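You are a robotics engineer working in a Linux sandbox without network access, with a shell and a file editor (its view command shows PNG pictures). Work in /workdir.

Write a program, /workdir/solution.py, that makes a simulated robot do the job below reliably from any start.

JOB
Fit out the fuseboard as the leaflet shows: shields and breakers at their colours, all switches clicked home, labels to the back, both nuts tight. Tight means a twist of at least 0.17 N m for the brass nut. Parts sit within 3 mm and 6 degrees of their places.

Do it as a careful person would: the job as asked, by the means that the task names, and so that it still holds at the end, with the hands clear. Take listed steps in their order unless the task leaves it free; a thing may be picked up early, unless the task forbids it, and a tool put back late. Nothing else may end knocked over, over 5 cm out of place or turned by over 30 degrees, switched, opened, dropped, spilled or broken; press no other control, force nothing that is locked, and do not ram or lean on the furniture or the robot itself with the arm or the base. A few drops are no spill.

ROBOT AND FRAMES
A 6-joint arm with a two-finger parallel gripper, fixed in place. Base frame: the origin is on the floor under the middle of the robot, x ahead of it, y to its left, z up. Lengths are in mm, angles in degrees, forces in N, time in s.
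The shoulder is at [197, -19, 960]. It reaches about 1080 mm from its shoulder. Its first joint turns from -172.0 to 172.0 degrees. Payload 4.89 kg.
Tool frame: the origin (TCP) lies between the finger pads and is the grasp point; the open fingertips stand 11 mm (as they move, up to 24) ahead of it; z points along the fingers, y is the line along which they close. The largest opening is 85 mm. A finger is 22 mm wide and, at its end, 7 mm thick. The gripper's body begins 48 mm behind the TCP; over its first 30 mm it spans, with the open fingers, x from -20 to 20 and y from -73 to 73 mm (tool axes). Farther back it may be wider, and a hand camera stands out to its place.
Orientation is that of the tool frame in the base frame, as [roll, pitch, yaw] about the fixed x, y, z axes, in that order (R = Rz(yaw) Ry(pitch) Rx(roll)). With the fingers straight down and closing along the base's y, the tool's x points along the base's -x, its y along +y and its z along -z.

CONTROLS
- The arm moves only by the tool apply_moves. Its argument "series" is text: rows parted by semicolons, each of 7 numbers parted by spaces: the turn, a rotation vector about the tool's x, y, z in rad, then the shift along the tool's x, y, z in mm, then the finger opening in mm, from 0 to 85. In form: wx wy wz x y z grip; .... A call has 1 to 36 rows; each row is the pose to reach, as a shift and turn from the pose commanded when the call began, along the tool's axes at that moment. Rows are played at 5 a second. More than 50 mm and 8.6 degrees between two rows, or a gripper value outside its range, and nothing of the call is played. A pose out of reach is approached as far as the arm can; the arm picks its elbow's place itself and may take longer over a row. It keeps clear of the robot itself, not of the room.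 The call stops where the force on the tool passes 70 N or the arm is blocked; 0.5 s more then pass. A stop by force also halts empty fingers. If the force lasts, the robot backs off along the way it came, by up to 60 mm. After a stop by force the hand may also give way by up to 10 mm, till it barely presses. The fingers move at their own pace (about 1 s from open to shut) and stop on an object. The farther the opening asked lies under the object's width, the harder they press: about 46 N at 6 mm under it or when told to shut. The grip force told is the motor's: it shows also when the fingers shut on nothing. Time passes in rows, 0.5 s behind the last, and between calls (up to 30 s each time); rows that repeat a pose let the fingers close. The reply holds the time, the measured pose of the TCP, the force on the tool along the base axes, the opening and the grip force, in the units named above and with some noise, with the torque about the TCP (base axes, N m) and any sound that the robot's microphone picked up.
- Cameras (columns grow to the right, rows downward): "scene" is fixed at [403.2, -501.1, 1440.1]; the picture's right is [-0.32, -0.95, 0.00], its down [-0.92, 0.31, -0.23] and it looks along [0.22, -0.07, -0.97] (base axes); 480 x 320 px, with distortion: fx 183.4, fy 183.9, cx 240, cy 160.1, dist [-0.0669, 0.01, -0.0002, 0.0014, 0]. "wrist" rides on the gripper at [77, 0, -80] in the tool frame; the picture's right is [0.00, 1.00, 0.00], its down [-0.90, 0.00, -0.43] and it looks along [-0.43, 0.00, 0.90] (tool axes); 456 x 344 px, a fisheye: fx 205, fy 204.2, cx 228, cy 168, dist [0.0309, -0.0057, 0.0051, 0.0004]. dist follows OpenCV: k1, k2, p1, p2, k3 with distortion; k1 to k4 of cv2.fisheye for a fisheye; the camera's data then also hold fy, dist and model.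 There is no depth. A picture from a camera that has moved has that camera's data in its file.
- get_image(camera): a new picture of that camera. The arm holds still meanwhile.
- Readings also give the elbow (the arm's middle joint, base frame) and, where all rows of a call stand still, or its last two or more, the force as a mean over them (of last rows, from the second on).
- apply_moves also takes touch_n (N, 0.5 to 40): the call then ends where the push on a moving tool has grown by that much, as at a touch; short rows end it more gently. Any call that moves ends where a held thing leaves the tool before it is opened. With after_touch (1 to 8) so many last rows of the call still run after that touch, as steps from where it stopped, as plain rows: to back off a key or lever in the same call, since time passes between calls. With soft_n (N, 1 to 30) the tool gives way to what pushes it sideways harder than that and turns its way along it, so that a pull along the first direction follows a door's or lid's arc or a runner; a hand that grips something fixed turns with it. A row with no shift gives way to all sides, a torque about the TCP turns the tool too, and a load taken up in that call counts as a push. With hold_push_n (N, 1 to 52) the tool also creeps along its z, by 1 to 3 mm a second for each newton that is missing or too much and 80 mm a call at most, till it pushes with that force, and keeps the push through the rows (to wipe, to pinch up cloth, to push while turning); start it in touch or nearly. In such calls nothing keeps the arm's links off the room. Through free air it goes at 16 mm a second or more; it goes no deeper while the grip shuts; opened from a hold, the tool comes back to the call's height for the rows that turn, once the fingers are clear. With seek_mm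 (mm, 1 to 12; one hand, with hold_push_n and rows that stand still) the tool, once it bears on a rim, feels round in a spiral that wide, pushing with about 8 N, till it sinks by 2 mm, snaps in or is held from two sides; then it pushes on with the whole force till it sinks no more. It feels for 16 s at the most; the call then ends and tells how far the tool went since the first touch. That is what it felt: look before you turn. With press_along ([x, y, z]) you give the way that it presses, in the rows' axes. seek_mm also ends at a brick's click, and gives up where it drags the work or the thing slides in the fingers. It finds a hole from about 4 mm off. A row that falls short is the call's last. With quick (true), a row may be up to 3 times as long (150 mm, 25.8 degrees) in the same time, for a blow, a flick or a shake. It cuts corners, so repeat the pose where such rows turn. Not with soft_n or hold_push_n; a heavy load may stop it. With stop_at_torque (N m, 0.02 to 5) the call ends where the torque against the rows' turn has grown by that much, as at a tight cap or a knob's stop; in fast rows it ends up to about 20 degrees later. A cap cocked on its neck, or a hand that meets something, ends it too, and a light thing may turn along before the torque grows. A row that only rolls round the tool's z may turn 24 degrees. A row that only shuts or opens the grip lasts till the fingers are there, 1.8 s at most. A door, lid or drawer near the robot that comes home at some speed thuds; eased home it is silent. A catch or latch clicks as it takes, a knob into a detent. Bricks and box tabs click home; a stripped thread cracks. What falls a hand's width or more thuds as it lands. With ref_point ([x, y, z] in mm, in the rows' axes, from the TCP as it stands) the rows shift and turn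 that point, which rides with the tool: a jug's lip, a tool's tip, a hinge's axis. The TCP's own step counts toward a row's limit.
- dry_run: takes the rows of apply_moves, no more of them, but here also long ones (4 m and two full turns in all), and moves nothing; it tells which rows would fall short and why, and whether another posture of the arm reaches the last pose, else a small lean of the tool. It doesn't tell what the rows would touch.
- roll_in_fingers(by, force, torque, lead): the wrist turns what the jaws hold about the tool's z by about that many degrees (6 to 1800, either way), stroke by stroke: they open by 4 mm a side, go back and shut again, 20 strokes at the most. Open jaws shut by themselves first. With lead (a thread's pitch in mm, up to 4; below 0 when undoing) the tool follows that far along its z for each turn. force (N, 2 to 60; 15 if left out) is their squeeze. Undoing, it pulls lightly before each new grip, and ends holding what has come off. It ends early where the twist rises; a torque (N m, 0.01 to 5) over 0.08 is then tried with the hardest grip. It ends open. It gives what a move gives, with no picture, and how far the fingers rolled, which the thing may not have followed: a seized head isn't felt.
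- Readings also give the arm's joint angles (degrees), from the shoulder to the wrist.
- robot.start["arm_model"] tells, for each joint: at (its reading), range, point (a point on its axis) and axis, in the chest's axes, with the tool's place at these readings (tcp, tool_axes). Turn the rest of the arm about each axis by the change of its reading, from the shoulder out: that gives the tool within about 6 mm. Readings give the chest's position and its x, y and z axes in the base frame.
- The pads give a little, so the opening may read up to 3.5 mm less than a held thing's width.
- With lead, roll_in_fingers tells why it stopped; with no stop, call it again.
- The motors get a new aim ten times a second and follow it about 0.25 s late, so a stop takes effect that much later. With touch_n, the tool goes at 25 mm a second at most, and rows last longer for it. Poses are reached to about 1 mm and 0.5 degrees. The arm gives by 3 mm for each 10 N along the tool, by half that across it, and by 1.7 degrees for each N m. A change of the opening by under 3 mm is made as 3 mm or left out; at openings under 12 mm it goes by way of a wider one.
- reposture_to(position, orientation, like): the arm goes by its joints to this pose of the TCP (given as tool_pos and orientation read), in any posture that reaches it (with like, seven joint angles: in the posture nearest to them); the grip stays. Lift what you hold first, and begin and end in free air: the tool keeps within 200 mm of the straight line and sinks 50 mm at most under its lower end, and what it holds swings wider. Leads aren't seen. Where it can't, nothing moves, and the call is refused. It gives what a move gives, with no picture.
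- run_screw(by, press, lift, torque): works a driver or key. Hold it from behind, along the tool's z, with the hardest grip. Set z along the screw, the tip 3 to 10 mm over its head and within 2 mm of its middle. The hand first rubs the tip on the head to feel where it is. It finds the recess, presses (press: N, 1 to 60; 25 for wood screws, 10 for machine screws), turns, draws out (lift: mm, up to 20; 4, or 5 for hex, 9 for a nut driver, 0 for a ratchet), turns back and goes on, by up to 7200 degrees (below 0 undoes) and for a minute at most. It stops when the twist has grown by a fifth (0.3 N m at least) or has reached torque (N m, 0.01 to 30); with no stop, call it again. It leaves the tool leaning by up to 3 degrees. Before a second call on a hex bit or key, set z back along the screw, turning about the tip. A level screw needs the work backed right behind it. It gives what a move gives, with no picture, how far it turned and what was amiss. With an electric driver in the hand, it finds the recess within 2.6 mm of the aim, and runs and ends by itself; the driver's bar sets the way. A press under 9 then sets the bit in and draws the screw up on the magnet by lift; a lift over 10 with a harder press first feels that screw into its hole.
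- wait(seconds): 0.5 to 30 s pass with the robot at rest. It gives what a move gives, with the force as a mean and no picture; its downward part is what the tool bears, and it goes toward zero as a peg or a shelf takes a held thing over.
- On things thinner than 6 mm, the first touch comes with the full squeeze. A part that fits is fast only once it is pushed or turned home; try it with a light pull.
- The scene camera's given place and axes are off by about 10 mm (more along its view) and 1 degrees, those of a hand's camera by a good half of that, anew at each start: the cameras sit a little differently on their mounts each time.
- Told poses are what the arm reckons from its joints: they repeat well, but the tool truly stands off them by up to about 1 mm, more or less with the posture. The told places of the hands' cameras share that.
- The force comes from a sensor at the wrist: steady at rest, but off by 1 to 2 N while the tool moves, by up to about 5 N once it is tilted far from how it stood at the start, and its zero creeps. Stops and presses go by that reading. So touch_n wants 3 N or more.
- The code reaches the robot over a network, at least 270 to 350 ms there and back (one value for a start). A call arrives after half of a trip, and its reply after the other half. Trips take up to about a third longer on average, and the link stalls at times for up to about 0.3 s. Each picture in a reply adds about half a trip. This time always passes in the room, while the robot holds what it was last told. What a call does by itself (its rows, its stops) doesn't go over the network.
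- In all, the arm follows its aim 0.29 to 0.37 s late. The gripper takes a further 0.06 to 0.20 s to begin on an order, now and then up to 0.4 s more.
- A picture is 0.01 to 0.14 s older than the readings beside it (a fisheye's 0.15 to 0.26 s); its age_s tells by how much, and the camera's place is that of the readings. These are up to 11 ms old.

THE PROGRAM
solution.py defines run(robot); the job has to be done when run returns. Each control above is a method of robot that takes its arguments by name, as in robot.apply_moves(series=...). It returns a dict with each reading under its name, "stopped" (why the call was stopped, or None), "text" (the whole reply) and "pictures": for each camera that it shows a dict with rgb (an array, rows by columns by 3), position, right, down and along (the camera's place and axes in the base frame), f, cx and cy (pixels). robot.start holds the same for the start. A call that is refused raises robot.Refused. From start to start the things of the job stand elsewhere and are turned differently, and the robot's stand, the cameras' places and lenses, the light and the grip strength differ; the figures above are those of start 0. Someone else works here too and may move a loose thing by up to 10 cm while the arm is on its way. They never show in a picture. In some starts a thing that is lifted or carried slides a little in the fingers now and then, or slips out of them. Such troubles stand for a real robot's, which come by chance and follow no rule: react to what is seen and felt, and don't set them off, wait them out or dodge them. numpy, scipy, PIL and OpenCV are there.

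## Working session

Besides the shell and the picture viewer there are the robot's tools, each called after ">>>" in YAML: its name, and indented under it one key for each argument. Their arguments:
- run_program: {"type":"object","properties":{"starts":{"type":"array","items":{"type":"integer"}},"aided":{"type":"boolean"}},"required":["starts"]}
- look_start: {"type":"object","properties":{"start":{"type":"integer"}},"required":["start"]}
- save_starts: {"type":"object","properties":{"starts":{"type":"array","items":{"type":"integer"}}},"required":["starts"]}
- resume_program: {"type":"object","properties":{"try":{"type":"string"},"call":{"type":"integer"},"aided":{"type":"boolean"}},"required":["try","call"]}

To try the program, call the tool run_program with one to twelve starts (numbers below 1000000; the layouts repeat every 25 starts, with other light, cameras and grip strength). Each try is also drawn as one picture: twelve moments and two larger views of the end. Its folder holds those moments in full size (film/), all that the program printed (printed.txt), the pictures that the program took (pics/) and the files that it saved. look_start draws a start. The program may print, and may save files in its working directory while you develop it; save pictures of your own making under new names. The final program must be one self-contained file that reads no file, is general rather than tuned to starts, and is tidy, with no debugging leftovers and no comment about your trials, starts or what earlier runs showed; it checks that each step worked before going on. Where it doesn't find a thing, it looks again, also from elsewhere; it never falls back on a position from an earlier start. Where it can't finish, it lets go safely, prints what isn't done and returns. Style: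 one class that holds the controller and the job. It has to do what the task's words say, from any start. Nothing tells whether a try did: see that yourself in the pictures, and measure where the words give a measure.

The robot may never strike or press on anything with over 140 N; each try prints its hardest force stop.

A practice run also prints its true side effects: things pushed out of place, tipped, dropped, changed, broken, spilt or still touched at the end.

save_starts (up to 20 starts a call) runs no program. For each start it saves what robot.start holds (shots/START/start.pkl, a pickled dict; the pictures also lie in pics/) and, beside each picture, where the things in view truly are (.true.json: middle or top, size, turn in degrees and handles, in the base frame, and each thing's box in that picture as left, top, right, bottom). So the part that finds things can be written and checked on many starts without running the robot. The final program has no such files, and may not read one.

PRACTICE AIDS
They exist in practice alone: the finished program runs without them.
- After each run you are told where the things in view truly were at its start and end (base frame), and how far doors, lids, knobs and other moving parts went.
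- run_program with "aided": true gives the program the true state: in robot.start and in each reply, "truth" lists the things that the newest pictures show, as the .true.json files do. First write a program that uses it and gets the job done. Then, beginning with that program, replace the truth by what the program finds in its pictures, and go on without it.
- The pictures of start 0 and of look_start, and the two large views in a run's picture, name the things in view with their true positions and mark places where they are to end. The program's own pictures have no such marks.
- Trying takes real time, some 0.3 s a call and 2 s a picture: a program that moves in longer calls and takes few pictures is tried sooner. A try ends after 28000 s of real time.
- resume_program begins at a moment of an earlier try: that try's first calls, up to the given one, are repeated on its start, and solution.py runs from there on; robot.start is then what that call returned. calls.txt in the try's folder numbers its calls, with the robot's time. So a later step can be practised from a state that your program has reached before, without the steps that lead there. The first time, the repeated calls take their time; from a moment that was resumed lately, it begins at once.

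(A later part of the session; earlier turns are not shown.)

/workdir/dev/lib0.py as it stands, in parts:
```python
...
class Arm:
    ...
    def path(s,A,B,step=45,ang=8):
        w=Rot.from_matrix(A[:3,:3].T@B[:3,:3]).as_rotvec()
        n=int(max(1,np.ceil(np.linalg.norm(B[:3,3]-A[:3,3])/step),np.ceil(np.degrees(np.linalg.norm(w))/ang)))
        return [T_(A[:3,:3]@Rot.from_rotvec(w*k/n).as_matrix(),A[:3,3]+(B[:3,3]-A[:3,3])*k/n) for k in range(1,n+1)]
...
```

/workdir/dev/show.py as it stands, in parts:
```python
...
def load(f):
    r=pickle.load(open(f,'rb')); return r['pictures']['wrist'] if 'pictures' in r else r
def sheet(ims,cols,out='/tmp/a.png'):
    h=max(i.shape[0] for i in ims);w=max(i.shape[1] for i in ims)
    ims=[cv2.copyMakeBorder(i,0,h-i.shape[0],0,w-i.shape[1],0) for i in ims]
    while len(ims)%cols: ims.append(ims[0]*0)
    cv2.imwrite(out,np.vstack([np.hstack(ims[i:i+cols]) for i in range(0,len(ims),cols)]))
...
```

```bash
cd /workdir; cat dev/p1_geometry.py; cat solution.py; cat dev/show.py; cat dev/lib0.py
```

```text
"""Fit out the fuseboard: shields, breakers, main switch, cover frame and two brass nuts.

The hand camera is calibrated on the board, and every part is found by fitting its shape to several
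pictures. A planner picks grasps that are clear of the surroundings, and stands a toppled part up
or lays it down anew where it cannot go to its place in one go. Each step is checked by eye or feel.

Lengths are in mm. Poses are 4 x 4 matrices in the robot's base frame. The board frame has its
origin on the mat under the middle of the row of pockets, x to the right and y to the back.
"""
import itertools
from types import SimpleNamespace as Record

import cv2
import numpy as np
from numpy.linalg import inv, norm
from scipy.ndimage import gaussian_filter1d
from scipy.optimize import least_squares, linear_sum_assignment
from scipy.spatial.transform import Rotation

# ------------------------------------------------------------------------------------------ poses

EYE = np.eye(3)
UP = EYE[2]
FINGERS_DOWN = np.diag([1.0, -1.0, -1.0])


def pose(rotation=EYE, position=(0, 0, 0)):
    """The pose, or the stack of poses, with this rotation and position."""
    rotation, position = np.asarray(rotation, float), np.asarray(position, float)
    out = np.zeros(np.broadcast_shapes(rotation.shape[:-2], position.shape[:-1]) + (4, 4))
    out[..., :3, :3], out[..., :3, 3], out[..., 3, 3] = rotation, position, 1
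    return out


def shift(x, y, z):
    return pose(EYE, (x, y, z))


def turn(axis, degrees):
    return Rotation.from_euler(axis, degrees, degrees=True).as_matrix()


def twist(step):
    """The pose for a shift (first three numbers) and a rotation vector in degrees (last three)."""
    step = np.asarray(step, float)
    return pose(Rotation.from_rotvec(step[..., 3:], degrees=True).as_matrix(), step[..., :3])


def untwist(T):
    return np.concatenate([T[..., :3, 3], Rotation.from_matrix(T[..., :3, :3]).as_rotvec(degrees=True)], -1)


def apply(T, points):
    """Points moved by a pose; a stack of poses gives a stack of point sets."""
    points = np.asarray(points, float)
    if T.ndim == 2:
        return points @ T[:3, :3].T + T[:3, 3]
    return points @ np.swapaxes(T[..., :3, :3], -1, -2) + T[..., None, :3, 3]


def moved(T, by):
    """The pose shifted along the base axes."""
    return pose(EYE, by) @ T


def apart(A, B):
    """Distance and angle between two poses."""
    step = untwist(inv(A) @ B)
    return norm(step[..., :3], axis=-1), norm(step[..., 3:], axis=-1)


def line(A, B, mm=40.0, degrees=7.5):
    """Poses from A (left out) straight to B, in steps no longer than given."""
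    step = untwist(inv(A) @ B)
    count = int(np.ceil(max(1, norm(step[:3]) / mm, norm(step[3:]) / degrees)))
    return list(A @ twist(np.arange(1, count + 1)[:, None] / count * step))


def lean(direction):
    """Angle of a unit vector from the vertical."""
    return np.degrees(np.arccos(np.clip(direction[..., 2], -1, 1)))


def dot(a, b):
    return (a * b).sum(-1)


# -------------------------------------------------------------------------------------------- arm

ARM_ROOT = np.array([60.0, 0.0, 960.0])
UPPER_ARM, FOREARM, WRIST_ASIDE, WRIST_AHEAD, HAND_LENGTH = 425.0, 392.0, 134.0, 100.0, 242.0
JOINT_LOW = np.array([-165, -60, 14, -30, 32, -168])
JOINT_HIGH = np.array([60, 100, 155, 222, 136, 168])


def arm_axes(first):
    """The directions ahead of and to the left of the arm for angles (rad) of its first joint."""
    c, s = np.cos(first), np.sin(first)
    return np.stack([c, s, 0 * c], -1), np.stack([-s, c, 0 * c], -1)


def joints_for(T):
    """The six joint angles, elbow up, for tool poses; NaN where one is out of reach."""
    x, z = T[..., :3, 0], T[..., :3, 2]
    wrist = T[..., :3, 3] - HAND_LENGTH * z - ARM_ROOT
    with np.errstate(invalid='ignore', divide='ignore'):
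        q1 = np.arctan2(wrist[..., 1], wrist[..., 0]) - np.arcsin(WRIST_ASIDE / norm(wrist[..., :2], axis=-1))
        ahead, left = arm_axes(q1)
        link = np.cross(z, left)
        link /= norm(link, axis=-1, keepdims=True)
        end = wrist - WRIST_AHEAD * link
        r, h = dot(end, ahead), end[..., 2]
        q3 = np.arccos((r * r + h * h - UPPER_ARM ** 2 - FOREARM ** 2) / (2 * UPPER_ARM * FOREARM))
        q2 = np.arctan2(r, h) - np.arctan2(FOREARM * np.sin(q3), UPPER_ARM + FOREARM * np.cos(q3))
        q4 = q2 + q3 + np.arctan2(link[..., 2], dot(link, ahead))
        q5 = np.arccos(dot(z, left))
        q6 = np.arctan2(dot(np.cross(x, link), z), -dot(link, x))
    return np.degrees(np.stack([q1, q2, q3, q4, q5, q6], -1))


def arm_chain(joints):
    """The tool pose for joint angles, and points along the forearm and the wrist."""
    q1, q2, q3, q4, q5, q6 = np.moveaxis(np.radians(joints)[..., None], -2, 0)
    ahead, left = arm_axes(q1[..., 0])
    elbow = ARM_ROOT + UPPER_ARM * (np.sin(q2) * ahead + np.cos(q2) * UP)
    end = elbow + FOREARM * (np.sin(q2 + q3) * ahead + np.cos(q2 + q3) * UP)
    link = np.cos(q4 - q2 - q3) * ahead + np.sin(q4 - q2 - q3) * UP
    wrist = end + WRIST_ASIDE * left + WRIST_AHEAD * link
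    z = np.cos(q5) * left + np.sin(q5) * np.cross(left, link)
    x = -np.cos(q6) * link - np.sin(q6) * np.cross(z, link)
    points = [(elbow + end) / 2, end - 15 * left, end + 60 * left, end + WRIST_ASIDE * left - 20 * link,
              end + WRIST_ASIDE * left + 40 * link, wrist - 20 * z, wrist + 30 * z]
    return pose(np.stack([x, np.cross(z, x), z], -1), wrist + HAND_LENGTH * z), np.stack(points, -2)


def allowed(joints):
    """Whether the arm is inside its limits and clear of its own stand."""
    with np.errstate(invalid='ignore'):
        clear = joints[..., 0] > -108 - 0.5 * np.maximum(joints[..., 1] - 32, 0)
        return clear & ((joints > JOINT_LOW) & (joints < JOINT_HIGH)).all(-1)


def joint_line(a, b):
    """Tool poses, each within a row's limits of the one before, as the joints go from a to b."""
    path = arm_chain(a + np.linspace(0, 1, 21)[:, None] * (b - a))[0]
    mm, degrees = apart(path[:-1], path[1:])
    count = int(np.ceil(20 * max(mm.max() / 42, degrees.max() / 7.8, 0.01)))
    return arm_chain(a + np.arange(1, count + 1)[:, None] / count * (b - a))[0]


def fingertip(gap):
    """How far the fingertips stand ahead of the TCP at this opening."""
    return np.sqrt(57.5 ** 2 - (gap / 2 - 5.5) ** 2) - 33


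CAMERA_MOUNT = pose(turn('y', -25.53) @ turn('z', 90), (77, 0, -80))


def camera_at(position, heading, tilt=0.0):
    """The tool pose that puts the camera at a place. It stands off the tool towards the heading;
    tilt raises its view on the fingers' side."""
    rotation = turn('z', heading) @ FINGERS_DOWN @ turn('y', -tilt)
    return pose(rotation, np.asarray(position) - rotation @ CAMERA_MOUNT[:3, 3])
import sys, pickle, time
sys.path.insert(0,'/workdir/dev')
from p1_geometry import *
from lib0 import Arm
def run(robot):
    a=Arm(robot); t0=time.time()
    th=robot.start['truth']
    c=[t for t in th if t['name']=='cover frame'][0]['centre']
    k=np.round((np.array([c[0]-305,c[1]+506])@turn('z',-135)[:2,:2])/50)*50
    B=pose(turn('z',-135),(305,-506,751))@shift(k[0],k[1]+161,0)
    out=[]
    def look(name,T):
        q=joints_for(T)
        if not allowed(q): out.append((name,None)); return
        P=list(joint_line(joints_for(a.cmd),q)); P+=[P[-1]]
        while P:
            c,P=P[:36],P[36:]
            r=robot.apply_moves(series=a.rows(c,[85]*len(c))); a.cmd=c[-1]
            if 'reach' in r['text']: print(name,r['text'][-150:])
        out.append((name,robot.get_image(camera='wrist')['pictures']['wrist']))
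    p=a.cmd[:3,3]-ARM_ROOT; az=np.degrees(np.arctan2(p[1],p[0]))
    look('search',pose(turn('z',az),ARM_ROOT)@camera_at((440,0,220),180,15))
    for n,(pos,h,t) in enumerate([((-70,-70,260),-90,0),((0,-190,210),-90,30),((60,-40,240),0,0),((170,-40,200),0,25),((70,-70,260),-90,0),((-60,-40,240),-180,0),((-170,-40,200),-180,25)]):
        look('cal%d'%n,B@camera_at(pos,h,t))
    for n,(pos,h,t) in enumerate([((-210,-30,220),-90,0),((-370,-30,220),-90,0),((-370,-190,220),-90,0),((-210,-190,220),-90,0),((0,-200,240),-90,0),((210,-200,220),-90,0),((350,-200,220),-90,0),((340,-100,220),-90,12),((210,-70,220),-90,8)]):
        look('sur%d'%n,B@camera_at(pos,h,t))
    pickle.dump(dict(views=out,B=B,truth=th),open('survey.pkl','wb'))
    print([n for n,p in out if p is None],round(time.time()-t0))
import pickle,cv2,numpy as np,sys
def load(f):
    r=pickle.load(open(f,'rb')); return r['pictures']['wrist'] if 'pictures' in r else r
def sheet(ims,cols,out='/tmp/a.png'):
    h=max(i.shape[0] for i in ims);w=max(i.shape[1] for i in ims)
    ims=[cv2.copyMakeBorder(i,0,h-i.shape[0],0,w-i.shape[1],0) for i in ims]
    while len(ims)%cols: ims.append(ims[0]*0)
    cv2.imwrite(out,np.vstack([np.hstack(ims[i:i+cols]) for i in range(0,len(ims),cols)]))
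if __name__=='__main__':
    d=sys.argv[1]; ims=[]
    for n in sys.argv[2:]:
        im=load('%s/%s.pkl'%(d,n))['rgb'][:230,50:406][::-1,::-1,::-1]
        im=cv2.resize(im,None,fx=2.2,fy=2.2,interpolation=cv2.INTER_CUBIC); cv2.putText(im,n,(5,20),0,.7,(0,255,0),2); ims.append(im)
    sheet(ims,2)
import numpy as np, pickle, os, time
from scipy.spatial.transform import Rotation as Rot
def T_(R,p):
    T=np.eye(4); T[:3,:3]=R; T[:3,3]=p; return T
def pose_of(r):
    return T_(Rot.from_euler('xyz',r['orientation'],degrees=True).as_matrix(),r['tool_pos'])
def rz(a): return Rot.from_euler('z',a,degrees=True).as_matrix()
def rx(a): return Rot.from_euler('x',a,degrees=True).as_matrix()
def ry(a): return Rot.from_euler('y',a,degrees=True).as_matrix()
inv=np.linalg.inv
DOWN=np.diag([1.,-1,-1])
class Arm:
    def __init__(s,robot):
        s.r=robot; s.last=robot.start; s.cmd=pose_of(robot.start); s.grip=min(85,robot.start['finger_gap']); s.n=0
    def rows(s,poses,grips):
        out=[]
        for P,g in zip(poses,grips):
            D=inv(s.cmd)@P
            out.append(' '.join('%.5f'%v for v in Rot.from_matrix(D[:3,:3]).as_rotvec())+' '+' '.join('%.3f'%v for v in D[:3,3])+' %.2f'%g)
        return '; '.join(out)
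    def path(s,A,B,step=45,ang=8):
        w=Rot.from_matrix(A[:3,:3].T@B[:3,:3]).as_rotvec()
        n=int(max(1,np.ceil(np.linalg.norm(B[:3,3]-A[:3,3])/step),np.ceil(np.degrees(np.linalg.norm(w))/ang)))
        return [T_(A[:3,:3]@Rot.from_rotvec(w*k/n).as_matrix(),A[:3,3]+(B[:3,3]-A[:3,3])*k/n) for k in range(1,n+1)]
    def go(s,*targets,grip=None,step=45,ang=8,hold=1,**kw):
        if grip is not None: s.grip=grip
        P=[];A=s.cmd
        for B in targets:
            P+=s.path(A,B,step,ang);A=B
        P+=[A]*hold
        while P:
            c,P=P[:36],P[36:]
            s.last=s.r.apply_moves(series=s.rows(c,[s.grip]*len(c)),**kw)
            s.cmd=c[-1]
            if s.last['stopped']:
                print('STOPPED',s.last['stopped']); s.cmd=pose_of(s.last); break
        return s.last
    def shot(s,name,cam='wrist'):
        r=s.r.get_image(camera=cam)
        pickle.dump(r,open(name+'.pkl','wb'))
        return r
def ik(T):
    R=T[:3,:3]; z=R[:,2]; W=T[:3,3]-242*z-[60,0,960]
    q1=np.arctan2(W[1],W[0])-np.arcsin(134/np.hypot(W[0],W[1]))
    f=np.array([np.cos(q1),np.sin(q1),0]); l=np.array([-f[1],f[0],0])
    d=np.cross(z,l); d/=np.linalg.norm(d); q6=np.arccos(z@l)
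    q7=np.arctan2(np.cross(-d,R[:,0])@z,-d@R[:,0])
    A=W-100*d; r,h=A@f,A[2]; c=(r*r+h*h-425**2-392**2)/(2*425*392)
    if c>1: return None
    q4=np.arccos(c); q2=np.arctan2(r,h)-np.arctan2(392*np.sin(q4),425+392*c)
    phi=np.arctan2(d@f,d[2]); phi=(phi+np.pi/2)%(2*np.pi)-np.pi/2
    return np.degrees([q1,q2,q4,q2+q4+np.pi/2-phi,q6,q7])
```

```bash
cd /workdir; cat dev/meas.py | head -150; cat dev/geo.py; python -c "
import pickle
d=pickle.load(open('runs/011_start0/survey.pkl','rb'))
print(d['truth']); print({k:(v if k!='rgb' else v.shape) for k,v in d['views'][1][1].items()})
s=pickle.load(open('shots/0/start.pkl','rb'));print(s.keys()); print(s['text'])"
```

```text
from geo import *
import glob, json
from scipy.ndimage import map_coordinates, gaussian_filter1d
E3=np.eye(3)
def seg(a,b,n1,n2,n):
    t=(np.arange(n)+.5)/n*.9+.05; a=np.array(a,float); b=np.array(b,float); d=(b-a)/np.linalg.norm(b-a)
    return np.c_[a+t[:,None]*(b-a),np.tile(np.r_[d,n1,n2,0],(n,1))]
def rect(c,h,nx,ny,ax=2,sg=1):
    i,j=(ax+1)%3,(ax+2)%3; c=np.array(c,float); a,b=E3[i]*h[0],E3[j]*h[1]; n=E3[ax]*sg
    return np.vstack([seg(c-a+s*b,c+a+s*b,n,n,nx) for s in(-1,1)]+[seg(c-b+s*a,c+b+s*a,n,n,ny) for s in(-1,1)])
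def box(c,h,n,skip_bottom=False):
    o=[]; c=np.array(c,float)
    for k in range(3):
        i,j=(k+1)%3,(k+2)%3
        for s in(-1,1):
            for t in(-1,1):
                if skip_bottom and ((i==2 and s<0) or (j==2 and t<0)): continue
                m=c+s*h[i]*E3[i]+t*h[j]*E3[j]; o.append(seg(m-h[k]*E3[k],m+h[k]*E3[k],s*E3[i],t*E3[j],n[k]))
    return np.vstack(o)
def ring(c,r,n,up=1,side=True):
    a=np.arange(n)*2*np.pi/n; e=np.c_[np.cos(a),np.sin(a),a*0]; z=np.tile([0,0,up],(n,1))
    return np.c_[np.array(c)+r*e,np.cross([0,0,1],e),z,e if side else z,a*0]
def tube(c,r,z0,z1,m):
    n=36;o=[]
    for a in np.arange(n)*2*np.pi/n:
        e=lambda b:np.array([np.cos(b),np.sin(b),0]); p=np.r_[c,0]+r*e(a); s=seg(p+[0,0,z0],p+[0,0,z1],e(a-np.pi/n),e(a+np.pi/n),m); s[:,12]=1;o.append(s)
    return np.vstack(o)
D=dict(bx=-6,by=157,byaw=0,bz=42,bw=165,bf=-74,bb=50,pitch=30,p0=-99,pw=13.5,pl=29.5,pd=6,mx=92,mw=19.5,ml=26.5,md=6,slot=16,sw=13,sy=-56,sh=5.5,stud=146,bossr=10,bossh=8,studr=3,studh=36,
  matl=-372,matr=385,matf=-80,matb=250,matz=0,r1x=291,r1y=23,r2y=143,rw=75,rl=29,rh=24,rsw=7,rsl=21,rp=60,hx=-305,hy=178,hw=25,hl=30,hh=19,hsw=9,hsl=21,
  cw=165,cl=49,ch=6,ww=113,wl=28,wx=0,wy=0,holex=146,holer=4,shw=13,shl=29,shh=7,shs=16,shsl=1.8,
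  kw=12,kl=26,kt=26,kb=-12.5,kp=16,kpt=1.2,kpb=-33,ty=-15,tl=4,tw=8,tt=33.5,lab=2,Mw=19,Ml=26,Mt=29,Mb=-21,Mpb=-36,Mpw=7,Mty=-14,Mtl=4,Mtw=14,Mtt=36,Mlab=3,nr=12,nt=10.5,nb=-5.5,nkr=7)
for i in range(6): D['s%d'%i]=6-.55*i; D['k%d'%i]=5.5-.55*i
D['s6']=8
things={t['name']+str(i if 'nut' in t['name'] else ''):t for i,t in enumerate(json.load(open('../shots/0/pics/000_scene.true.json'))['things'])}
COL=['green','red','yellow','blue','orange','white']
poses={}
for n,t in things.items():
    R=rz(t['yaw'])
    poses[n]=T_(R,t['centre'])
def lie(n,yaw,side):
    # z axis heading yaw (station), side=+1: x up
    z=rz(yaw-135)@[1,0,0]; x=np.array([0,0,side]); poses[n][:3,:3]=np.array([x,np.cross(z,x),z]).T
lie('red-labelled breaker',36+90+36,-1); lie('blue-labelled breaker',81,-1); lie('main switch block',0,-1); lie('brass nut15',88,1)
poses['red-labelled breaker'][:3,:3]=np.eye(3); lie('red-labelled breaker',126+0,-1)
import sys
RY=float(sys.argv[1]) if len(sys.argv)>1 else 126
lie('red-labelled breaker',RY,-1)
def model(d):
    class o: pass
    o.__dict__; g=type('g',(),d); M={}
    e=[box([0,(g.bf+g.bb)/2,g.bz-15],[g.bw,(g.bb-g.bf)/2,15],[30,12,3],True)]; B=[([0,(g.bf+g.bb)/2,g.bz/2-4],[g.bw,(g.bb-g.bf)/2,g.bz/2-4])]
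    for i in range(6):
        x=g.p0+g.pitch*i; e+=[rect([x,0,g.bz],[g.pw,g.pl],3,6),rect([x,g.sy,g.bz],[g.sw,g.sh],4,2)]
        e+=[rect([x,s*g.slot,g.bz-g.pd],[d['s%d'%i],1.6],2,1) for s in(-1,1)]
    e+=[rect([g.mx,0,g.bz],[g.mw,g.ml],5,6)]+[rect([g.mx,s*g.slot,g.bz-g.md],[g.s6,1.6],3,1) for s in(-1,1)]
    for s in(-1,1): e+=[ring([s*g.stud,0,g.bz+g.bossh],g.bossr,12),tube([s*g.stud,0],g.studr,g.bz+g.bossh+3,g.bz+g.studh-3,5),ring([s*g.stud,0,g.bz+g.studh],g.studr*.7,8),ring([s*g.stud,0,g.bz],g.bossr,12,-1)]; B.append(([s*g.stud,0,g.bz+g.studh/2],[1.2,1.2,g.studh/2]))
    M['board']=(S0@T_(rz(g.byaw),[g.bx,g.by,0]),np.vstack(e),B)
    e=[rect([(g.matl+g.matr)/2,(g.matf+g.matb)/2,g.matz],[(g.matr-g.matl)/2,(g.matb-g.matf)/2],60,30)];B=[]
    for y in(g.r1y,g.r2y):
        e+=[box([g.r1x,y,g.rh/2],[g.rw,g.rl,g.rh/2],[16,7,3],True)]+[rect([g.r1x+k*g.rp,y,g.rh],[g.rsw,g.rsl],2,5) for k in(-1,0,1)]; B.append(([g.r1x,y,g.rh/2],[g.rw,g.rl,g.rh/2]))
    e+=[box([g.hx,g.hy,g.hh/2],[g.hw,g.hl,g.hh/2],[6,7,3],True),rect([g.hx,g.hy,g.hh],[g.hsw,g.hsl],3,5)]; B.append(([g.hx,g.hy,g.hh/2],[g.hw,g.hl,g.hh/2]))
    M['static']=(S0,np.vstack(e),B)
    for n in things:
        if 'shield' in n:
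            i=COL.index(n.split()[0]); B=[([0,0,0],[g.shw,g.shl,g.shh])]; e=[box(*B[0],[4,8,2])]+[rect([0,s*g.shs,g.shh],[d['s%d'%i],g.shsl],2,1) for s in(-1,1)]
        elif 'breaker' in n:
            i=COL.index(n.split('-')[0]); B=[([0,0,(g.kt+g.kb)/2],[g.kw,g.kl,(g.kt-g.kb)/2]),([0,g.ty,(g.kt+g.tt)/2],[g.tw,g.tl,(g.tt-g.kt)/2])]+[([0,s*g.kp,(g.kb+g.kpb)/2],[d['k%d'%i],g.kpt,(g.kb-g.kpb)/2]) for s in(-1,1)]
            e=[box(*B[0],[4,8,6]),box(*B[1],[2,1,1],True),box(*B[2],[1,1,3]),box(*B[3],[1,1,3]),seg([-10,g.lab,g.kt],[10,g.lab,g.kt],E3[2],E3[2],4)]
        elif 'main' in n:
            B=[([0,0,(g.Mt+g.Mb)/2],[g.Mw,g.Ml,(g.Mt-g.Mb)/2]),([0,g.Mty,(g.Mt+g.Mtt)/2],[g.Mtw,g.Mtl,(g.Mtt-g.Mt)/2])]+[([0,s*g.kp,(g.Mb+g.Mpb)/2],[g.Mpw,g.kpt,(g.Mb-g.Mpb)/2]) for s in(-1,1)]
            e=[box(*B[0],[6,8,8]),box(*B[1],[4,1,1],True),box(*B[2],[2,1,3]),box(*B[3],[2,1,3]),seg([-16,g.Mlab,g.Mt],[16,g.Mlab,g.Mt],E3[2],E3[2],4)]
        elif 'nut' in n:
            B=[([0,0,(g.nt+g.nb)/2],[8,8,(g.nt-g.nb)/2])]; e=[ring([0,0,g.nt],g.nr,16),ring([0,0,g.nb],g.nr,16,-1),tube([0,0],g.nr,g.nb+1,g.nt-1,3),ring([0,0,-10.5],g.nkr,10,-1),tube([0,0],g.nkr,-10,g.nb-1,1)]
        else:
            B=[([0,s*(g.cl+g.wl)/2,0],[g.cw,(g.cl-g.wl)/2,g.ch]) for s in(-1,1)]+[([s*(g.cw+g.ww)/2,0,0],[(g.cw-g.ww)/2,g.cl,g.ch]) for s in(-1,1)]
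            e=[box([0,0,0],[g.cw,g.cl,g.ch],[30,10,2]),rect([g.wx,g.wy,g.ch],[g.ww,g.wl],24,8)]+[ring([s*g.holex,g.wy,g.ch],g.holer,8,1,False) for s in(-1,1)]
        M[n]=(poses[n]@dT(np.array([d[n+'/%d'%k] for k in range(6)])*[1,1,1,.02,.02,.02]),np.vstack(e),B)
    return M
for n in things:
    for k in range(6): D[n+'/%d'%k]=0
files=sorted(glob.glob('../runs/005_start0/[bsm]?.pkl'))+['../runs/005_start0/r0.pkl','../runs/005_start0/r1.pkl']+[f for f in sorted(glob.glob('../runs/006_start0/*.pkl')) if 'r8' not in f]
vs=[V(f) for f in files]
for k in range(6): D['he%d'%k]=0
def world(d):
    M=model(d); o=[];B=[];own=[]
    for n,(T,e,b) in M.items():
        R=T[:3,:3]; o.append(np.c_[e[:,:3]@R.T+T[:3,3],e[:,3:6]@R.T,e[:,6:9]@R.T,e[:,9:12]@R.T,e[:,12]]); own+=[n]*len(e)
        B+=[(T@T_(E3,c),np.array(h)) for c,h in b]
    return np.vstack(o),B,np.array(own)
def cams(d,dv): return [v.told@dT(np.array([d['he%d'%k] for k in range(6)])*[1,1,1,.005,.005,.005])@dT(x*[1,1,1,.005,.005,.005]) for v,x in zip(vs,dv)]
def observe(v,C,E,B,rng):
    P=E[:,:3]; w=C[:3,3]-P; dist=np.linalg.norm(w,axis=1); w/=dist[:,None]; a=(w*E[:,6:9]).sum(1); b=(w*E[:,9:12]).sum(1)
    ok=np.where(E[:,12]>0,a*b<0,np.maximum(a,b)>.15)&(dist<300)
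    uv=v.proj(P,C); ok&=(uv[:,1]>6)&(uv[:,1]<200)&(np.hypot(uv[:,0]-228,uv[:,1]-168)<215)
    for T,h in B:
        o=(P-T[:3,3])@T[:3,:3]; dd=w@T[:3,:3]+1e-9; h=np.maximum(h-.7,.3); t1=(-h-o)/dd; t2=(h-o)/dd
        lo=np.minimum(t1,t2).max(1); hi=np.maximum(t1,t2).min(1); ok&=~((hi>lo)&(hi>1))
    I=np.nonzero(ok)[0]; uv=uv[I]; t=v.proj(P[I]+.5*E[I,3:6],C)-uv; L=np.linalg.norm(t,axis=1); t/=L[:,None]+1e-9; n=t[:,::-1]*[1,-1]
    s=np.arange(-rng-1,rng+1.01,.25)
    pr=0
    for k in(-1,0,1):
        q=(uv[:,None]+s[None,:,None]*n[:,None]+k*t[:,None]).astype(np.float32); pr=pr+cv2.remap(v.img,q[...,0],q[...,1],cv2.INTER_CUBIC)/3
    g=np.linalg.norm(gaussian_filter1d(pr,2,axis=1,order=1,mode='nearest'),axis=2)*4
    pk=np.zeros_like(g); pk[:,1:-1]=g[:,1:-1]*((g[:,1:-1]>g[:,:-2])&(g[:,1:-1]>=g[:,2:]))
    j=np.clip((np.sqrt(pk)*np.exp(-.5*(s/(rng*.7))**2)).argmax(1),1,len(s)-2); r=np.arange(len(I)); y0,y1,y2=g[r,j-1],g[r,j],g[r,j+1]
    off=s[j]+.25*np.clip(.5*(y0-y2)/(y0-2*y1+y2-1e-9),-1,1); good=(pk[r,j]>6)&(L>.15)
    return I[good],(uv+off[:,None]*n)[good],n[good],np.minimum(y1[good]/25,1)
def solve(D,dv,rng,free,sv):
    D0=dict(D)
    E,B,own=world(D); C=cams(D,dv); obs=[observe(v,c,E,B,rng) for v,c in zip(vs,C)]
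    def res(E,C): return np.concatenate([((v.proj(E[I,:3],c)-q)*n).sum(1) for v,c,(I,q,n,w) in zip(vs,C,obs)])
    r0=res(E,C); W0=np.concatenate([o[3] for o in obs]); J=[];pri=[];x0=[]
    for k in free:
        d=dict(D); d[k]+=.01; J.append((res(E if k.startswith('he') else world(d)[0],cams(d,dv) if k.startswith('he') else C)-r0)/.01); pri.append(.3); x0.append(0)
    vid=np.concatenate([np.full(len(o[0]),i) for i,o in enumerate(obs)])
    for k in range(6):
        j=(res(E,cams(D,dv+np.eye(6)[k]*.01))-r0)/.01
        for i in range(len(vs)): J.append(j*(vid==i)); pri.append(1/sv); x0.append(dv[i,k])
    J=np.array(J).T; pri=np.array(pri); x0=np.array(x0); x=np.zeros(J.shape[1])
    for it in range(8):
        r=r0+J@x; w=W0/(1+(r/(rng*.2))**2)
        x=np.linalg.solve(J.T@(J*w[:,None])+np.diag(pri**2),-J.T@(w*r0)-pri**2*x0)
    for k,xx in zip(free,x): D[k]+=xx
    dv+=x[len(free):].reshape(6,-1).T
    print(rng,len(r),np.median(abs(r)).round(3),[round(D['he%d'%k],2) for k in range(6)],dv.std(0).round(2))
def draw(names,D,dv,k=3,crop=(0,210,40,416)):
    E,B,own=world(D); C=cams(D,dv); ims=[]
    for nm in names:
        i=[j for j,f in enumerate(files) if nm+'.pkl' in f][0]; v=vs[i]; I,q,n,w=observe(v,C[i],E,B,2)
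        im=cv2.resize(v.rgb[...,::-1],None,fx=k,fy=k,interpolation=cv2.INTER_CUBIC)
        for p in v.proj(E[I,:3],C[i]): cv2.circle(im,tuple(((p+.5)*k-.5).round().astype(int)),1,(255,0,255),-1)
        ims.append(im[int(crop[0]*k):int(crop[1]*k),int(crop[2]*k):int(crop[3]*k)][::-1,::-1])
    sheet(ims,2)
if __name__=='__main__':
    dv=np.zeros((len(vs),6))
    base=['he%d'%k for k in range(6)]+['bx','by','bz','byaw']
    for rng in(12,12,8,8): solve(D,dv,rng,base,.02)
    big=base+['matl','matr','matf','matb','r1x','r1y','r2y','rh','hx','hy','hh','bf','bb','sy','stud']+[k for k in D if '/' in k and k[-1] in '012']
    for rng in(8,8,6,6): solve(D,dv,rng,big,.02)
    pickle.dump((D,dv),open('meas0.pkl','wb'))
    draw(['b2','s0','m1','r9','r4','c0'],D,dv,2)
import numpy as np, cv2, pickle
from lib0 import *
from show import sheet
X0=T_(np.array([[0,1,0],[-0.9024,0,-0.431],[-0.431,0,0.9024]]).T,[77,0,-80])
X0[:3,:3]=Rot.from_matrix(X0[:3,:3]).as_matrix()
def dT(x): return T_(Rot.from_rotvec(x[3:6]).as_matrix(),x[:3])
class V:
    def __init__(s,f):
        p=pickle.load(open(f,'rb'))['pictures']['wrist']; s.p=p; s.rgb=p['rgb']
        s.told=T_(Rot.from_matrix(np.array([p['right'],p['down'],p['along']]).T).as_matrix(),p['position']); s.C=s.told.copy()
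        s.img=s.rgb.astype(np.float32)
    def proj(s,P,C=None):
        C=s.C if C is None else C; p=s.p
        q=(P-C[:3,3])@C[:3,:3]; r=np.hypot(q[...,0],q[...,1])+1e-9; t=np.arctan2(r,q[...,2]); k=p['dist']; t2=t*t
        d=t*(1+t2*(k[0]+t2*(k[1]+t2*(k[2]+t2*k[3]))))/r
        return np.stack([p['f']*d*q[...,0]+p['cx'],p['fy']*d*q[...,1]+p['cy']],-1)
    def ortho(s,S,u0,u1,v0,v1,z,k=4):
        U,W=np.meshgrid(np.arange(u0,u1,1/k),np.arange(v1,v0,-1/k)); P=np.stack([U,W,U*0+z],-1)@S[:3,:3].T+S[:3,3]
        uv=s.proj(P).astype(np.float32); return cv2.remap(s.rgb,uv[...,0],uv[...,1],cv2.INTER_CUBIC)
S0=T_(rz(-135),[305,-506,751])
def grid(im,u0,v1,k,step=10):
    im=im.copy()
    for u in np.arange(np.ceil(u0/step)*step,u0+im.shape[1]/k,step):
        x=int((u-u0)*k); cv2.line(im,(x,0),(x,8),(255,0,255),1)
        if u%(2*step)==0: cv2.putText(im,'%d'%u,(x-10,20),0,.4,(255,0,255),1)
        for v in np.arange(np.floor(v1/step)*step,v1-im.shape[0]/k,-step): cv2.circle(im,(x,int((v1-v)*k)),1,(255,0,255),-1)
    for v in np.arange(np.floor(v1/step)*step,v1-im.shape[0]/k,-step):
        if v%(2*step)==0: cv2.putText(im,'%d'%v,(0,int((v1-v)*k)+4),0,.4,(255,0,255),1)
    return im
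[{'name': 'green shield', 'centre': [618.0, -297.0, 758.0], 'size': [26.0, 58.0, 14.0], 'yaw': -105.0, 'tilt': 0, 'foot_top_z': [751.0, 765.0]}, {'name': 'red shield', 'centre': [526.0, -408.0, 758.0], 'size': [26.0, 58.0, 14.0], 'yaw': -135.0, 'tilt': 0, 'foot_top_z': [751.0, 765.0]}, {'name': 'yellow shield', 'centre': [451.0, -281.0, 758.0], 'size': [26.0, 58.0, 14.0], 'yaw': 111.0, 'tilt': 0, 'foot_top_z': [751.0, 765.0]}, {'name': 'blue shield', 'centre': [559.0, -233.0, 758.0], 'size': [26.0, 58.0, 14.0], 'yaw': -1.0, 'tilt': 0, 'foot_top_z': [751.0, 765.0]}, {'name': 'orange shield', 'centre': [568.0, -366.0, 758.0], 'size': [26.0, 58.0, 14.0], 'yaw': -135.0, 'tilt': 0, 'foot_top_z': [751.0, 765.0]}, {'name': 'white shield', 'centre': [471.0, -355.0, 758.0], 'size': [26.0, 58.0, 14.0], 'yaw': 146.0, 'tilt': 0, 'foot_top_z': [751.0, 765.0]}, {'name': 'cover frame', 'centre': [305.0, -506.0, 757.0], 'size': [330.0, 98.0, 12.0], 'yaw': -135.0, 'tilt': 0, 'foot_top_z': [751.0, 763.0]}, {'name': 'green-labelled breaker', 'centre': [200.0, -805.0, 787.0], 'size': [24.0, 52.0, 67.0], 'yaw': -135.0, 'tilt': 0, 'foot_top_z': [754.0, 821.0]}, {'name': 'red-labelled breaker', 'centre': [103.0, -640.0, 763.0], 'size': [24.0, 52.0, 67.0], 'yaw': -99.0, 'tilt': 90, 'foot_top_z': [751.0, 775.0]}, {'name': 'yellow-labelled breaker', 'centre': [157.0, -847.0, 787.0], 'size': [24.0, 52.0, 67.0], 'yaw': -135.0, 'tilt': 0, 'foot_top_z': [754.0, 821.0]}, {'name': 'blue-labelled breaker', 'centre': [25.0, -681.0, 763.0], 'size': [24.0, 52.0, 67.0], 'yaw': 126.0, 'tilt': 90, 'foot_top_z': [751.0, 775.0]}, {'name': 'orange-labelled breaker', 'centre': [115.0, -720.0, 787.0], 'size': [24.0, 52.0, 67.0], 'yaw': -135.0, 'tilt': 0, 'foot_top_z': [754.0, 821.0]}, {'name': 'white-labelled breaker',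 'centre': [242.0, -763.0, 787.0], 'size': [24.0, 52.0, 67.0], 'yaw': -135.0, 'tilt': 0, 'foot_top_z': [754.0, 821.0]}, {'name': 'main switch block', 'centre': [699.0, -465.0, 770.0], 'size': [38.0, 52.0, 72.0], 'yaw': -45.0, 'tilt': 90, 'foot_top_z': [751.0, 789.0]}, {'name': 'brass nut', 'centre': [588.0, -474.0, 761.0], 'size': [25.0, 25.0, 21.0], 'yaw': -33.0, 'tilt': 0, 'foot_top_z': [751.0, 772.0]}, {'name': 'brass nut', 'centre': [684.0, -532.0, 752.0], 'size': [25.0, 25.0, 21.0], 'yaw': -137.0, 'tilt': 88, 'foot_top_z': [734.0, 770.0]}]
{'position': array([ 418.7, -522.8, 1011.5]), 'right': array([0.7067, 0.7075, 0.0009]), 'down': array([ 0.6388, -0.6386,  0.4291]), 'along': array([ 0.3041, -0.3027, -0.9032]), 'f': 205.0, 'cx': 228.0, 'cy': 168.0, 'fy': 204.2, 'dist': array([ 0.0309, -0.0057,  0.0051,  0.0004]), 'model': 'fisheye', 'age_s': 0.231, 'rgb': (344, 456, 3)}
dict_keys(['stopped', 'text', 'time', 'tool_pos', 'orientation', 'contact_force', 'wrist_torque', 'finger_gap', 'gripper_force', 'joint angles', 'elbow', 'chest position', 'chest axes', 'pictures', 'arm_model'])
time: 0.0
tool_pos: [121.9, -536.3, 1073.4]
orientation: [180.0, 0.0, 180.0]
contact_force: [0.0, 0.1, 0.1]
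wrist_torque: [-0.02, 0.0, 0.0]
finger_gap: 85.2
gripper_force: 0.1
joint angles: [-97.8, 5.0, 0.0, 95.0, 100.0, 90.0, -97.8]
elbow: [61.8, -36.9, 1383.0]
chest position: [0.0, 0.0, 959.9]
chest axes: [[1.0, 0.0002, 0.0], [-0.0002, 1.0, 0.0], [0.0, 0.0, 1.0]]
```

```bash
cd /workdir; cat > dev/sv.py <<'E'
import sys,pickle,cv2,numpy as np
sys.path.insert(0,'/workdir/dev')
from show import sheet
d=pickle.load(open(sys.argv[1],'rb'))
ims=[]
for n,p in d['views']:
    if p is None: continue
    im=np.ascontiguousarray(p['rgb'][:260,:,::-1][::-1,::-1]); cv2.putText(im,n,(5,20),0,.6,(0,255,0),2); ims.append(im)
sheet(ims,4)
E
python dev/sv.py runs/011_start0/survey.pkl
```

```text
(no output)
```

View /tmp/a.png

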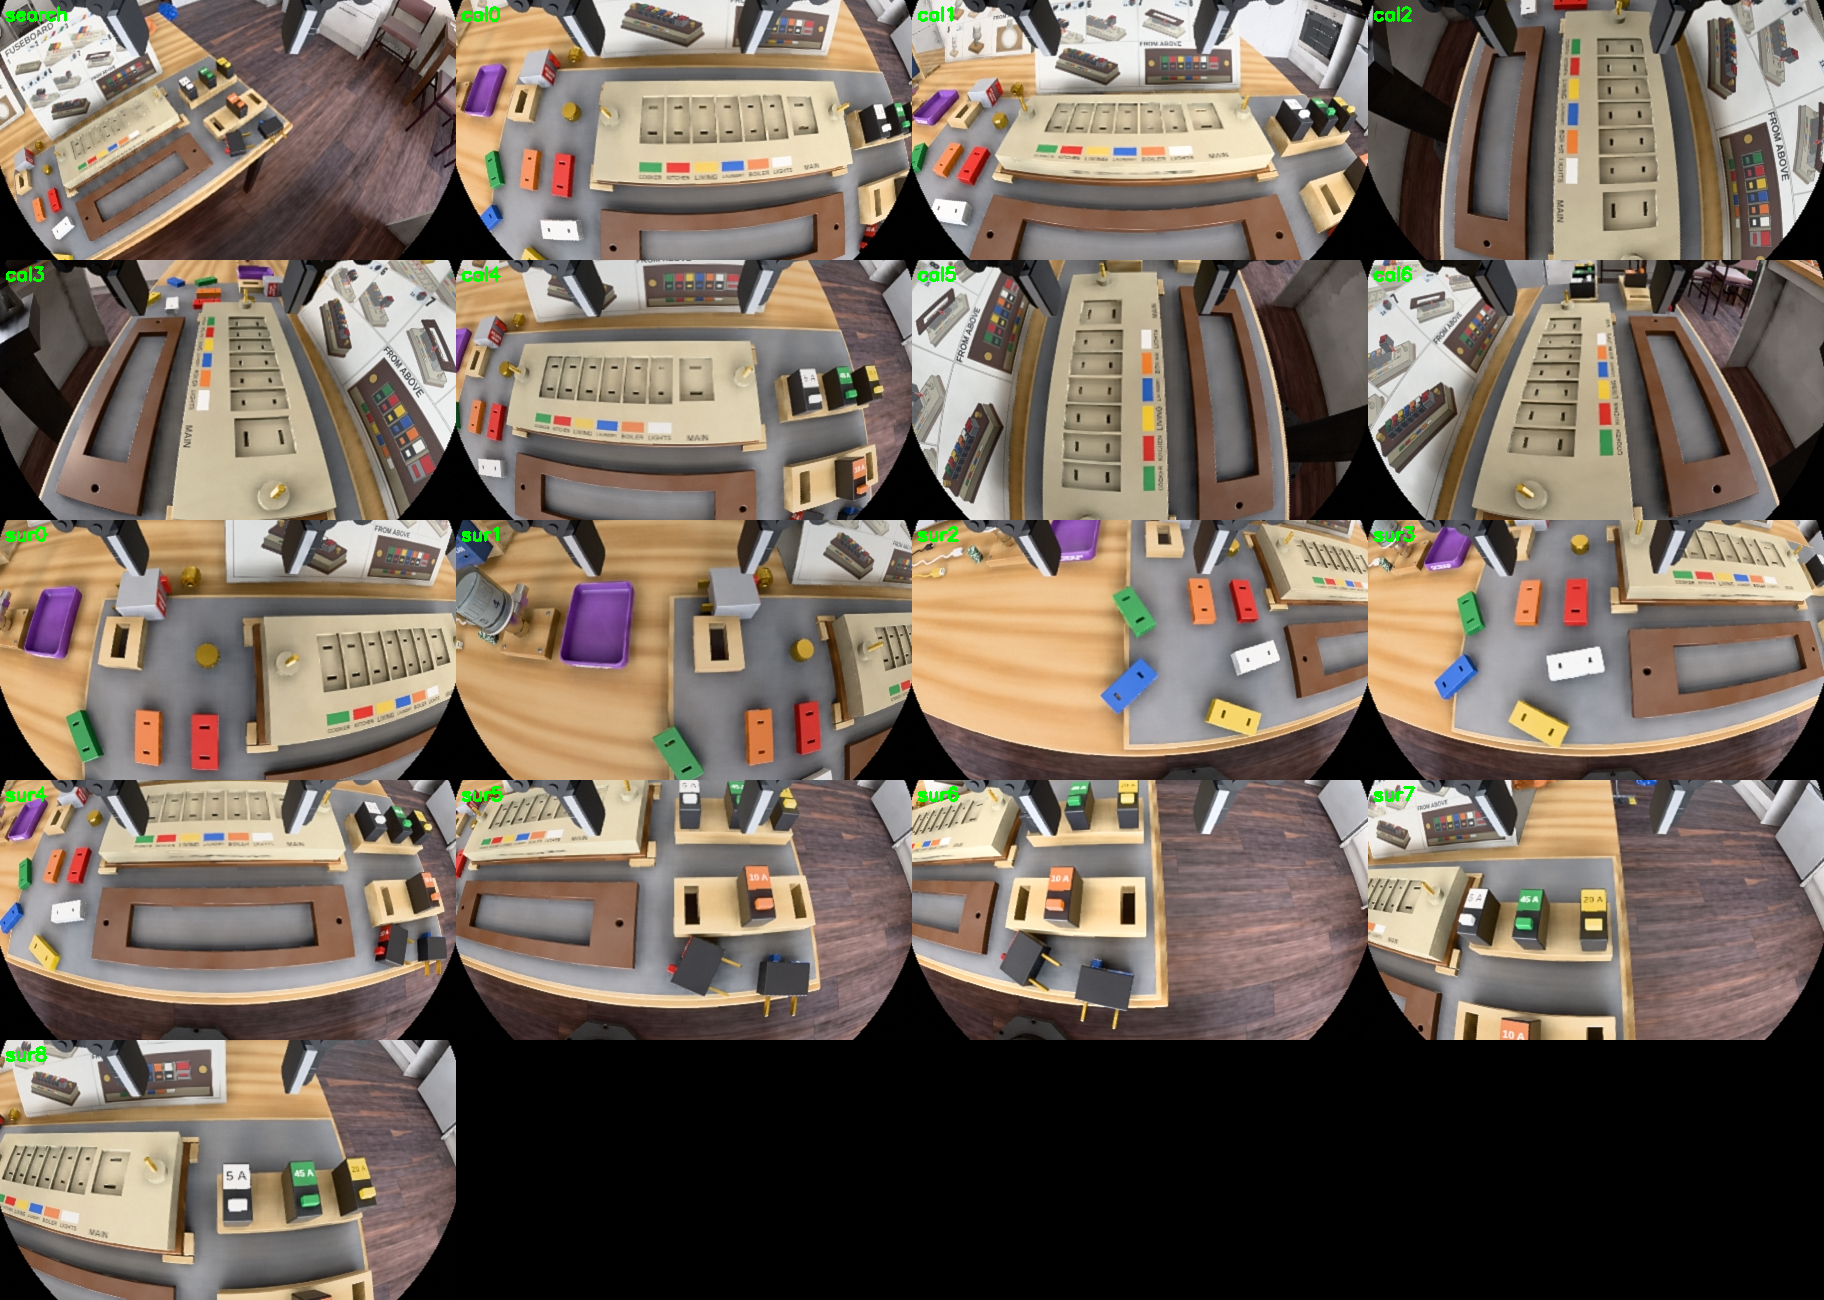

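```bash
cd /workdir; sed -i "s/az=np.degrees(np.arctan2(p\[1\],p\[0\]))/az=max(-80,np.degrees(np.arctan2(p[1],p[0])))/" solution.py; grep -n "az=" solution.py; cp solution.py dev/survey_sol.py; python - <<'E'
import pickle,numpy as np
for s in list(range(27))+[50]:
    d=pickle.load(open(f'/workdir/shots/{s}/start.pkl','rb'))
    p=d['pictures']['wrist']
    print(s,d['tool_pos'],d['orientation'],round(p['f'],1),round(p['fy'],1),p['cx'],p['cy'],p['dist'],d['chest position'])
E
```

```text
21:    p=a.cmd[:3,3]-ARM_ROOT; az=max(-80,np.degrees(np.arctan2(p[1],p[0])))
0 [121.9, -536.3, 1073.4] [180.0, 0.0, 180.0] 205.0 204.2 228.0 168.0 [ 0.0309 -0.0057  0.0051  0.0004] [0.0, 0.0, 959.9]
1 [404.5, -459.3, 1075.4] [-180.0, 0.0, 180.0] 205.0 204.2 228.0 168.0 [ 0.0309 -0.0057  0.0051  0.0004] [0.0, 0.1, 960.0]
2 [342.3, -472.9, 1091.4] [-180.0, 0.0, 180.0] 205.0 204.2 228.0 168.0 [ 0.0309 -0.0057  0.0051  0.0004] [0.0, -0.0, 960.0]
3 [-17.6, -503.0, 1082.8] [-180.0, 0.0, -180.0] 205.0 204.2 228.0 168.0 [ 0.0309 -0.0057  0.0051  0.0004] [-0.0, 0.2, 959.9]
4 [600.5, -158.9, 1012.4] [-180.0, 0.0, -180.0] 205.0 204.2 228.0 168.0 [ 0.0309 -0.0057  0.0051  0.0004] [-0.0, -0.2, 959.9]
5 [125.4, -439.0, 1020.0] [180.0, 0.0, 179.9] 205.0 204.2 228.0 168.0 [ 0.0309 -0.0057  0.0051  0.0004] [-0.0, 0.0, 959.9]
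6 [379.9, -465.0, 1059.6] [-180.0, 0.0, 180.0] 205.0 204.2 228.0 168.0 [ 0.0309 -0.0057  0.0051  0.0004] [0.1, -0.0, 960.0]
7 [483.9, -344.4, 1012.5] [180.0, 0.1, 180.0] 205.0 204.2 228.0 168.0 [ 0.0309 -0.0057  0.0051  0.0004] [0.1, -0.1, 959.9]
8 [159.3, -547.3, 1043.1] [180.0, 0.0, 180.0] 205.0 204.2 228.0 168.0 [ 0.0309 -0.0057  0.0051  0.0004] [-0.1, 0.0, 960.0]
9 [376.2, -305.3, 1046.9] [180.0, 0.0, 179.9] 205.0 204.2 228.0 168.0 [ 0.0309 -0.0057  0.0051  0.0004] [-0.0, 0.2, 960.0]
10 [448.3, -248.3, 1021.8] [-180.0, 0.0, 180.0] 205.0 204.2 228.0 168.0 [ 0.0309 -0.0057  0.0051  0.0004] [-0.1, 0.0, 960.0]
11 [416.6, -135.0, 1071.5] [-179.9, 0.0, -179.9] 205.0 204.2 228.0 168.0 [ 0.0309 -0.0057  0.0051  0.0004] [0.0, -0.0, 959.9]
12 [463.7, -355.2, 1031.7] [-179.9, 0.0, 179.9] 205.0 204.2 228.0 168.0 [ 0.0309 -0.0057  0.0051  0.0004] [-0.0, 0.1, 959.8]
13 [245.9, -393.7, 1011.3] [-180.0, 0.0, 180.0] 205.0 204.2 228.0 168.0 [ 0.0309 -0.0057  0.0051  0.0004] [0.0, -0.0, 960.0]
14 [451.2, -350.8, 1073.4] [180.0, 0.0, 180.0] 205.0 204.2 228.0 168.0 [ 0.0309 -0.0057  0.0051  0.0004] [0.1, 0.0, 960.2]
15 [218.5, -506.9, 1003.5] [179.9, -0.1, -180.0] 205.0 204.2 228.0 168.0 [ 0.0309 -0.0057  0.0051  0.0004] [0.1, 0.1, 959.9]
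16 [440.9, -204.6, 1075.4] [-179.9, -0.1, 180.0] 205.0 204.2 228.0 168.0 [ 0.0309 -0.0057  0.0051  0.0004] [0.2, -0.2, 960.0]
17 [20.7, -453.1, 1003.9] [180.0, 0.0, 180.0] 205.0 204.2 228.0 168.0 [ 0.0309 -0.0057  0.0051  0.0004] [0.1, -0.0, 959.9]
18 [563.0, -20.9, 1012.0] [-180.0, 0.0, -179.9] 205.0 204.2 228.0 168.0 [ 0.0309 -0.0057  0.0051  0.0004] [0.1, -0.2, 960.0]
19 [457.5, -302.1, 1019.4] [-179.9, 0.1, 180.0] 205.0 204.2 228.0 168.0 [ 0.0309 -0.0057  0.0051  0.0004] [-0.2, 0.2, 960.0]
20 [548.6, -47.7, 1078.8] [180.0, 0.0, -180.0] 205.0 204.2 228.0 168.0 [ 0.0309 -0.0057  0.0051  0.0004] [0.1, 0.0, 959.9]
21 [552.5, -95.9, 1077.7] [180.0, 0.0, 180.0] 205.0 204.2 228.0 168.0 [ 0.0309 -0.0057  0.0051  0.0004] [-0.1, -0.1, 960.0]
22 [527.6, -213.0, 1036.3] [-179.9, 0.0, -179.9] 205.0 204.2 228.0 168.0 [ 0.0309 -0.0057  0.0051  0.0004] [0.3, -0.0, 959.9]
23 [490.9, -154.7, 1013.5] [-180.0, -0.1, -180.0] 205.0 204.2 228.0 168.0 [ 0.0309 -0.0057  0.0051  0.0004] [-0.0, -0.1, 959.8]
24 [137.6, -518.5, 1091.0] [180.0, 0.0, 180.0] 205.0 204.2 228.0 168.0 [ 0.0309 -0.0057  0.0051  0.0004] [0.1, 0.1, 959.8]
25 [209.1, -400.3, 1089.4] [-179.9, 0.0, -180.0] 205.0 204.2 228.0 168.0 [ 0.0309 -0.0057  0.0051  0.0004] [0.1, -0.1, 960.0]
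26 [203.0, -437.0, 1009.2] [180.0, 0.0, -180.0] 205.0 204.2 228.0 168.0 [ 0.0309 -0.0057  0.0051  0.0004] [-0.2, 0.1, 960.1]
50 [471.5, -332.0, 1084.9] [180.0, 0.0, 180.0] 205.0 204.2 228.0 168.0 [ 0.0309 -0.0057  0.0051  0.0004] [-0.0, 0.0, 960.1]
```

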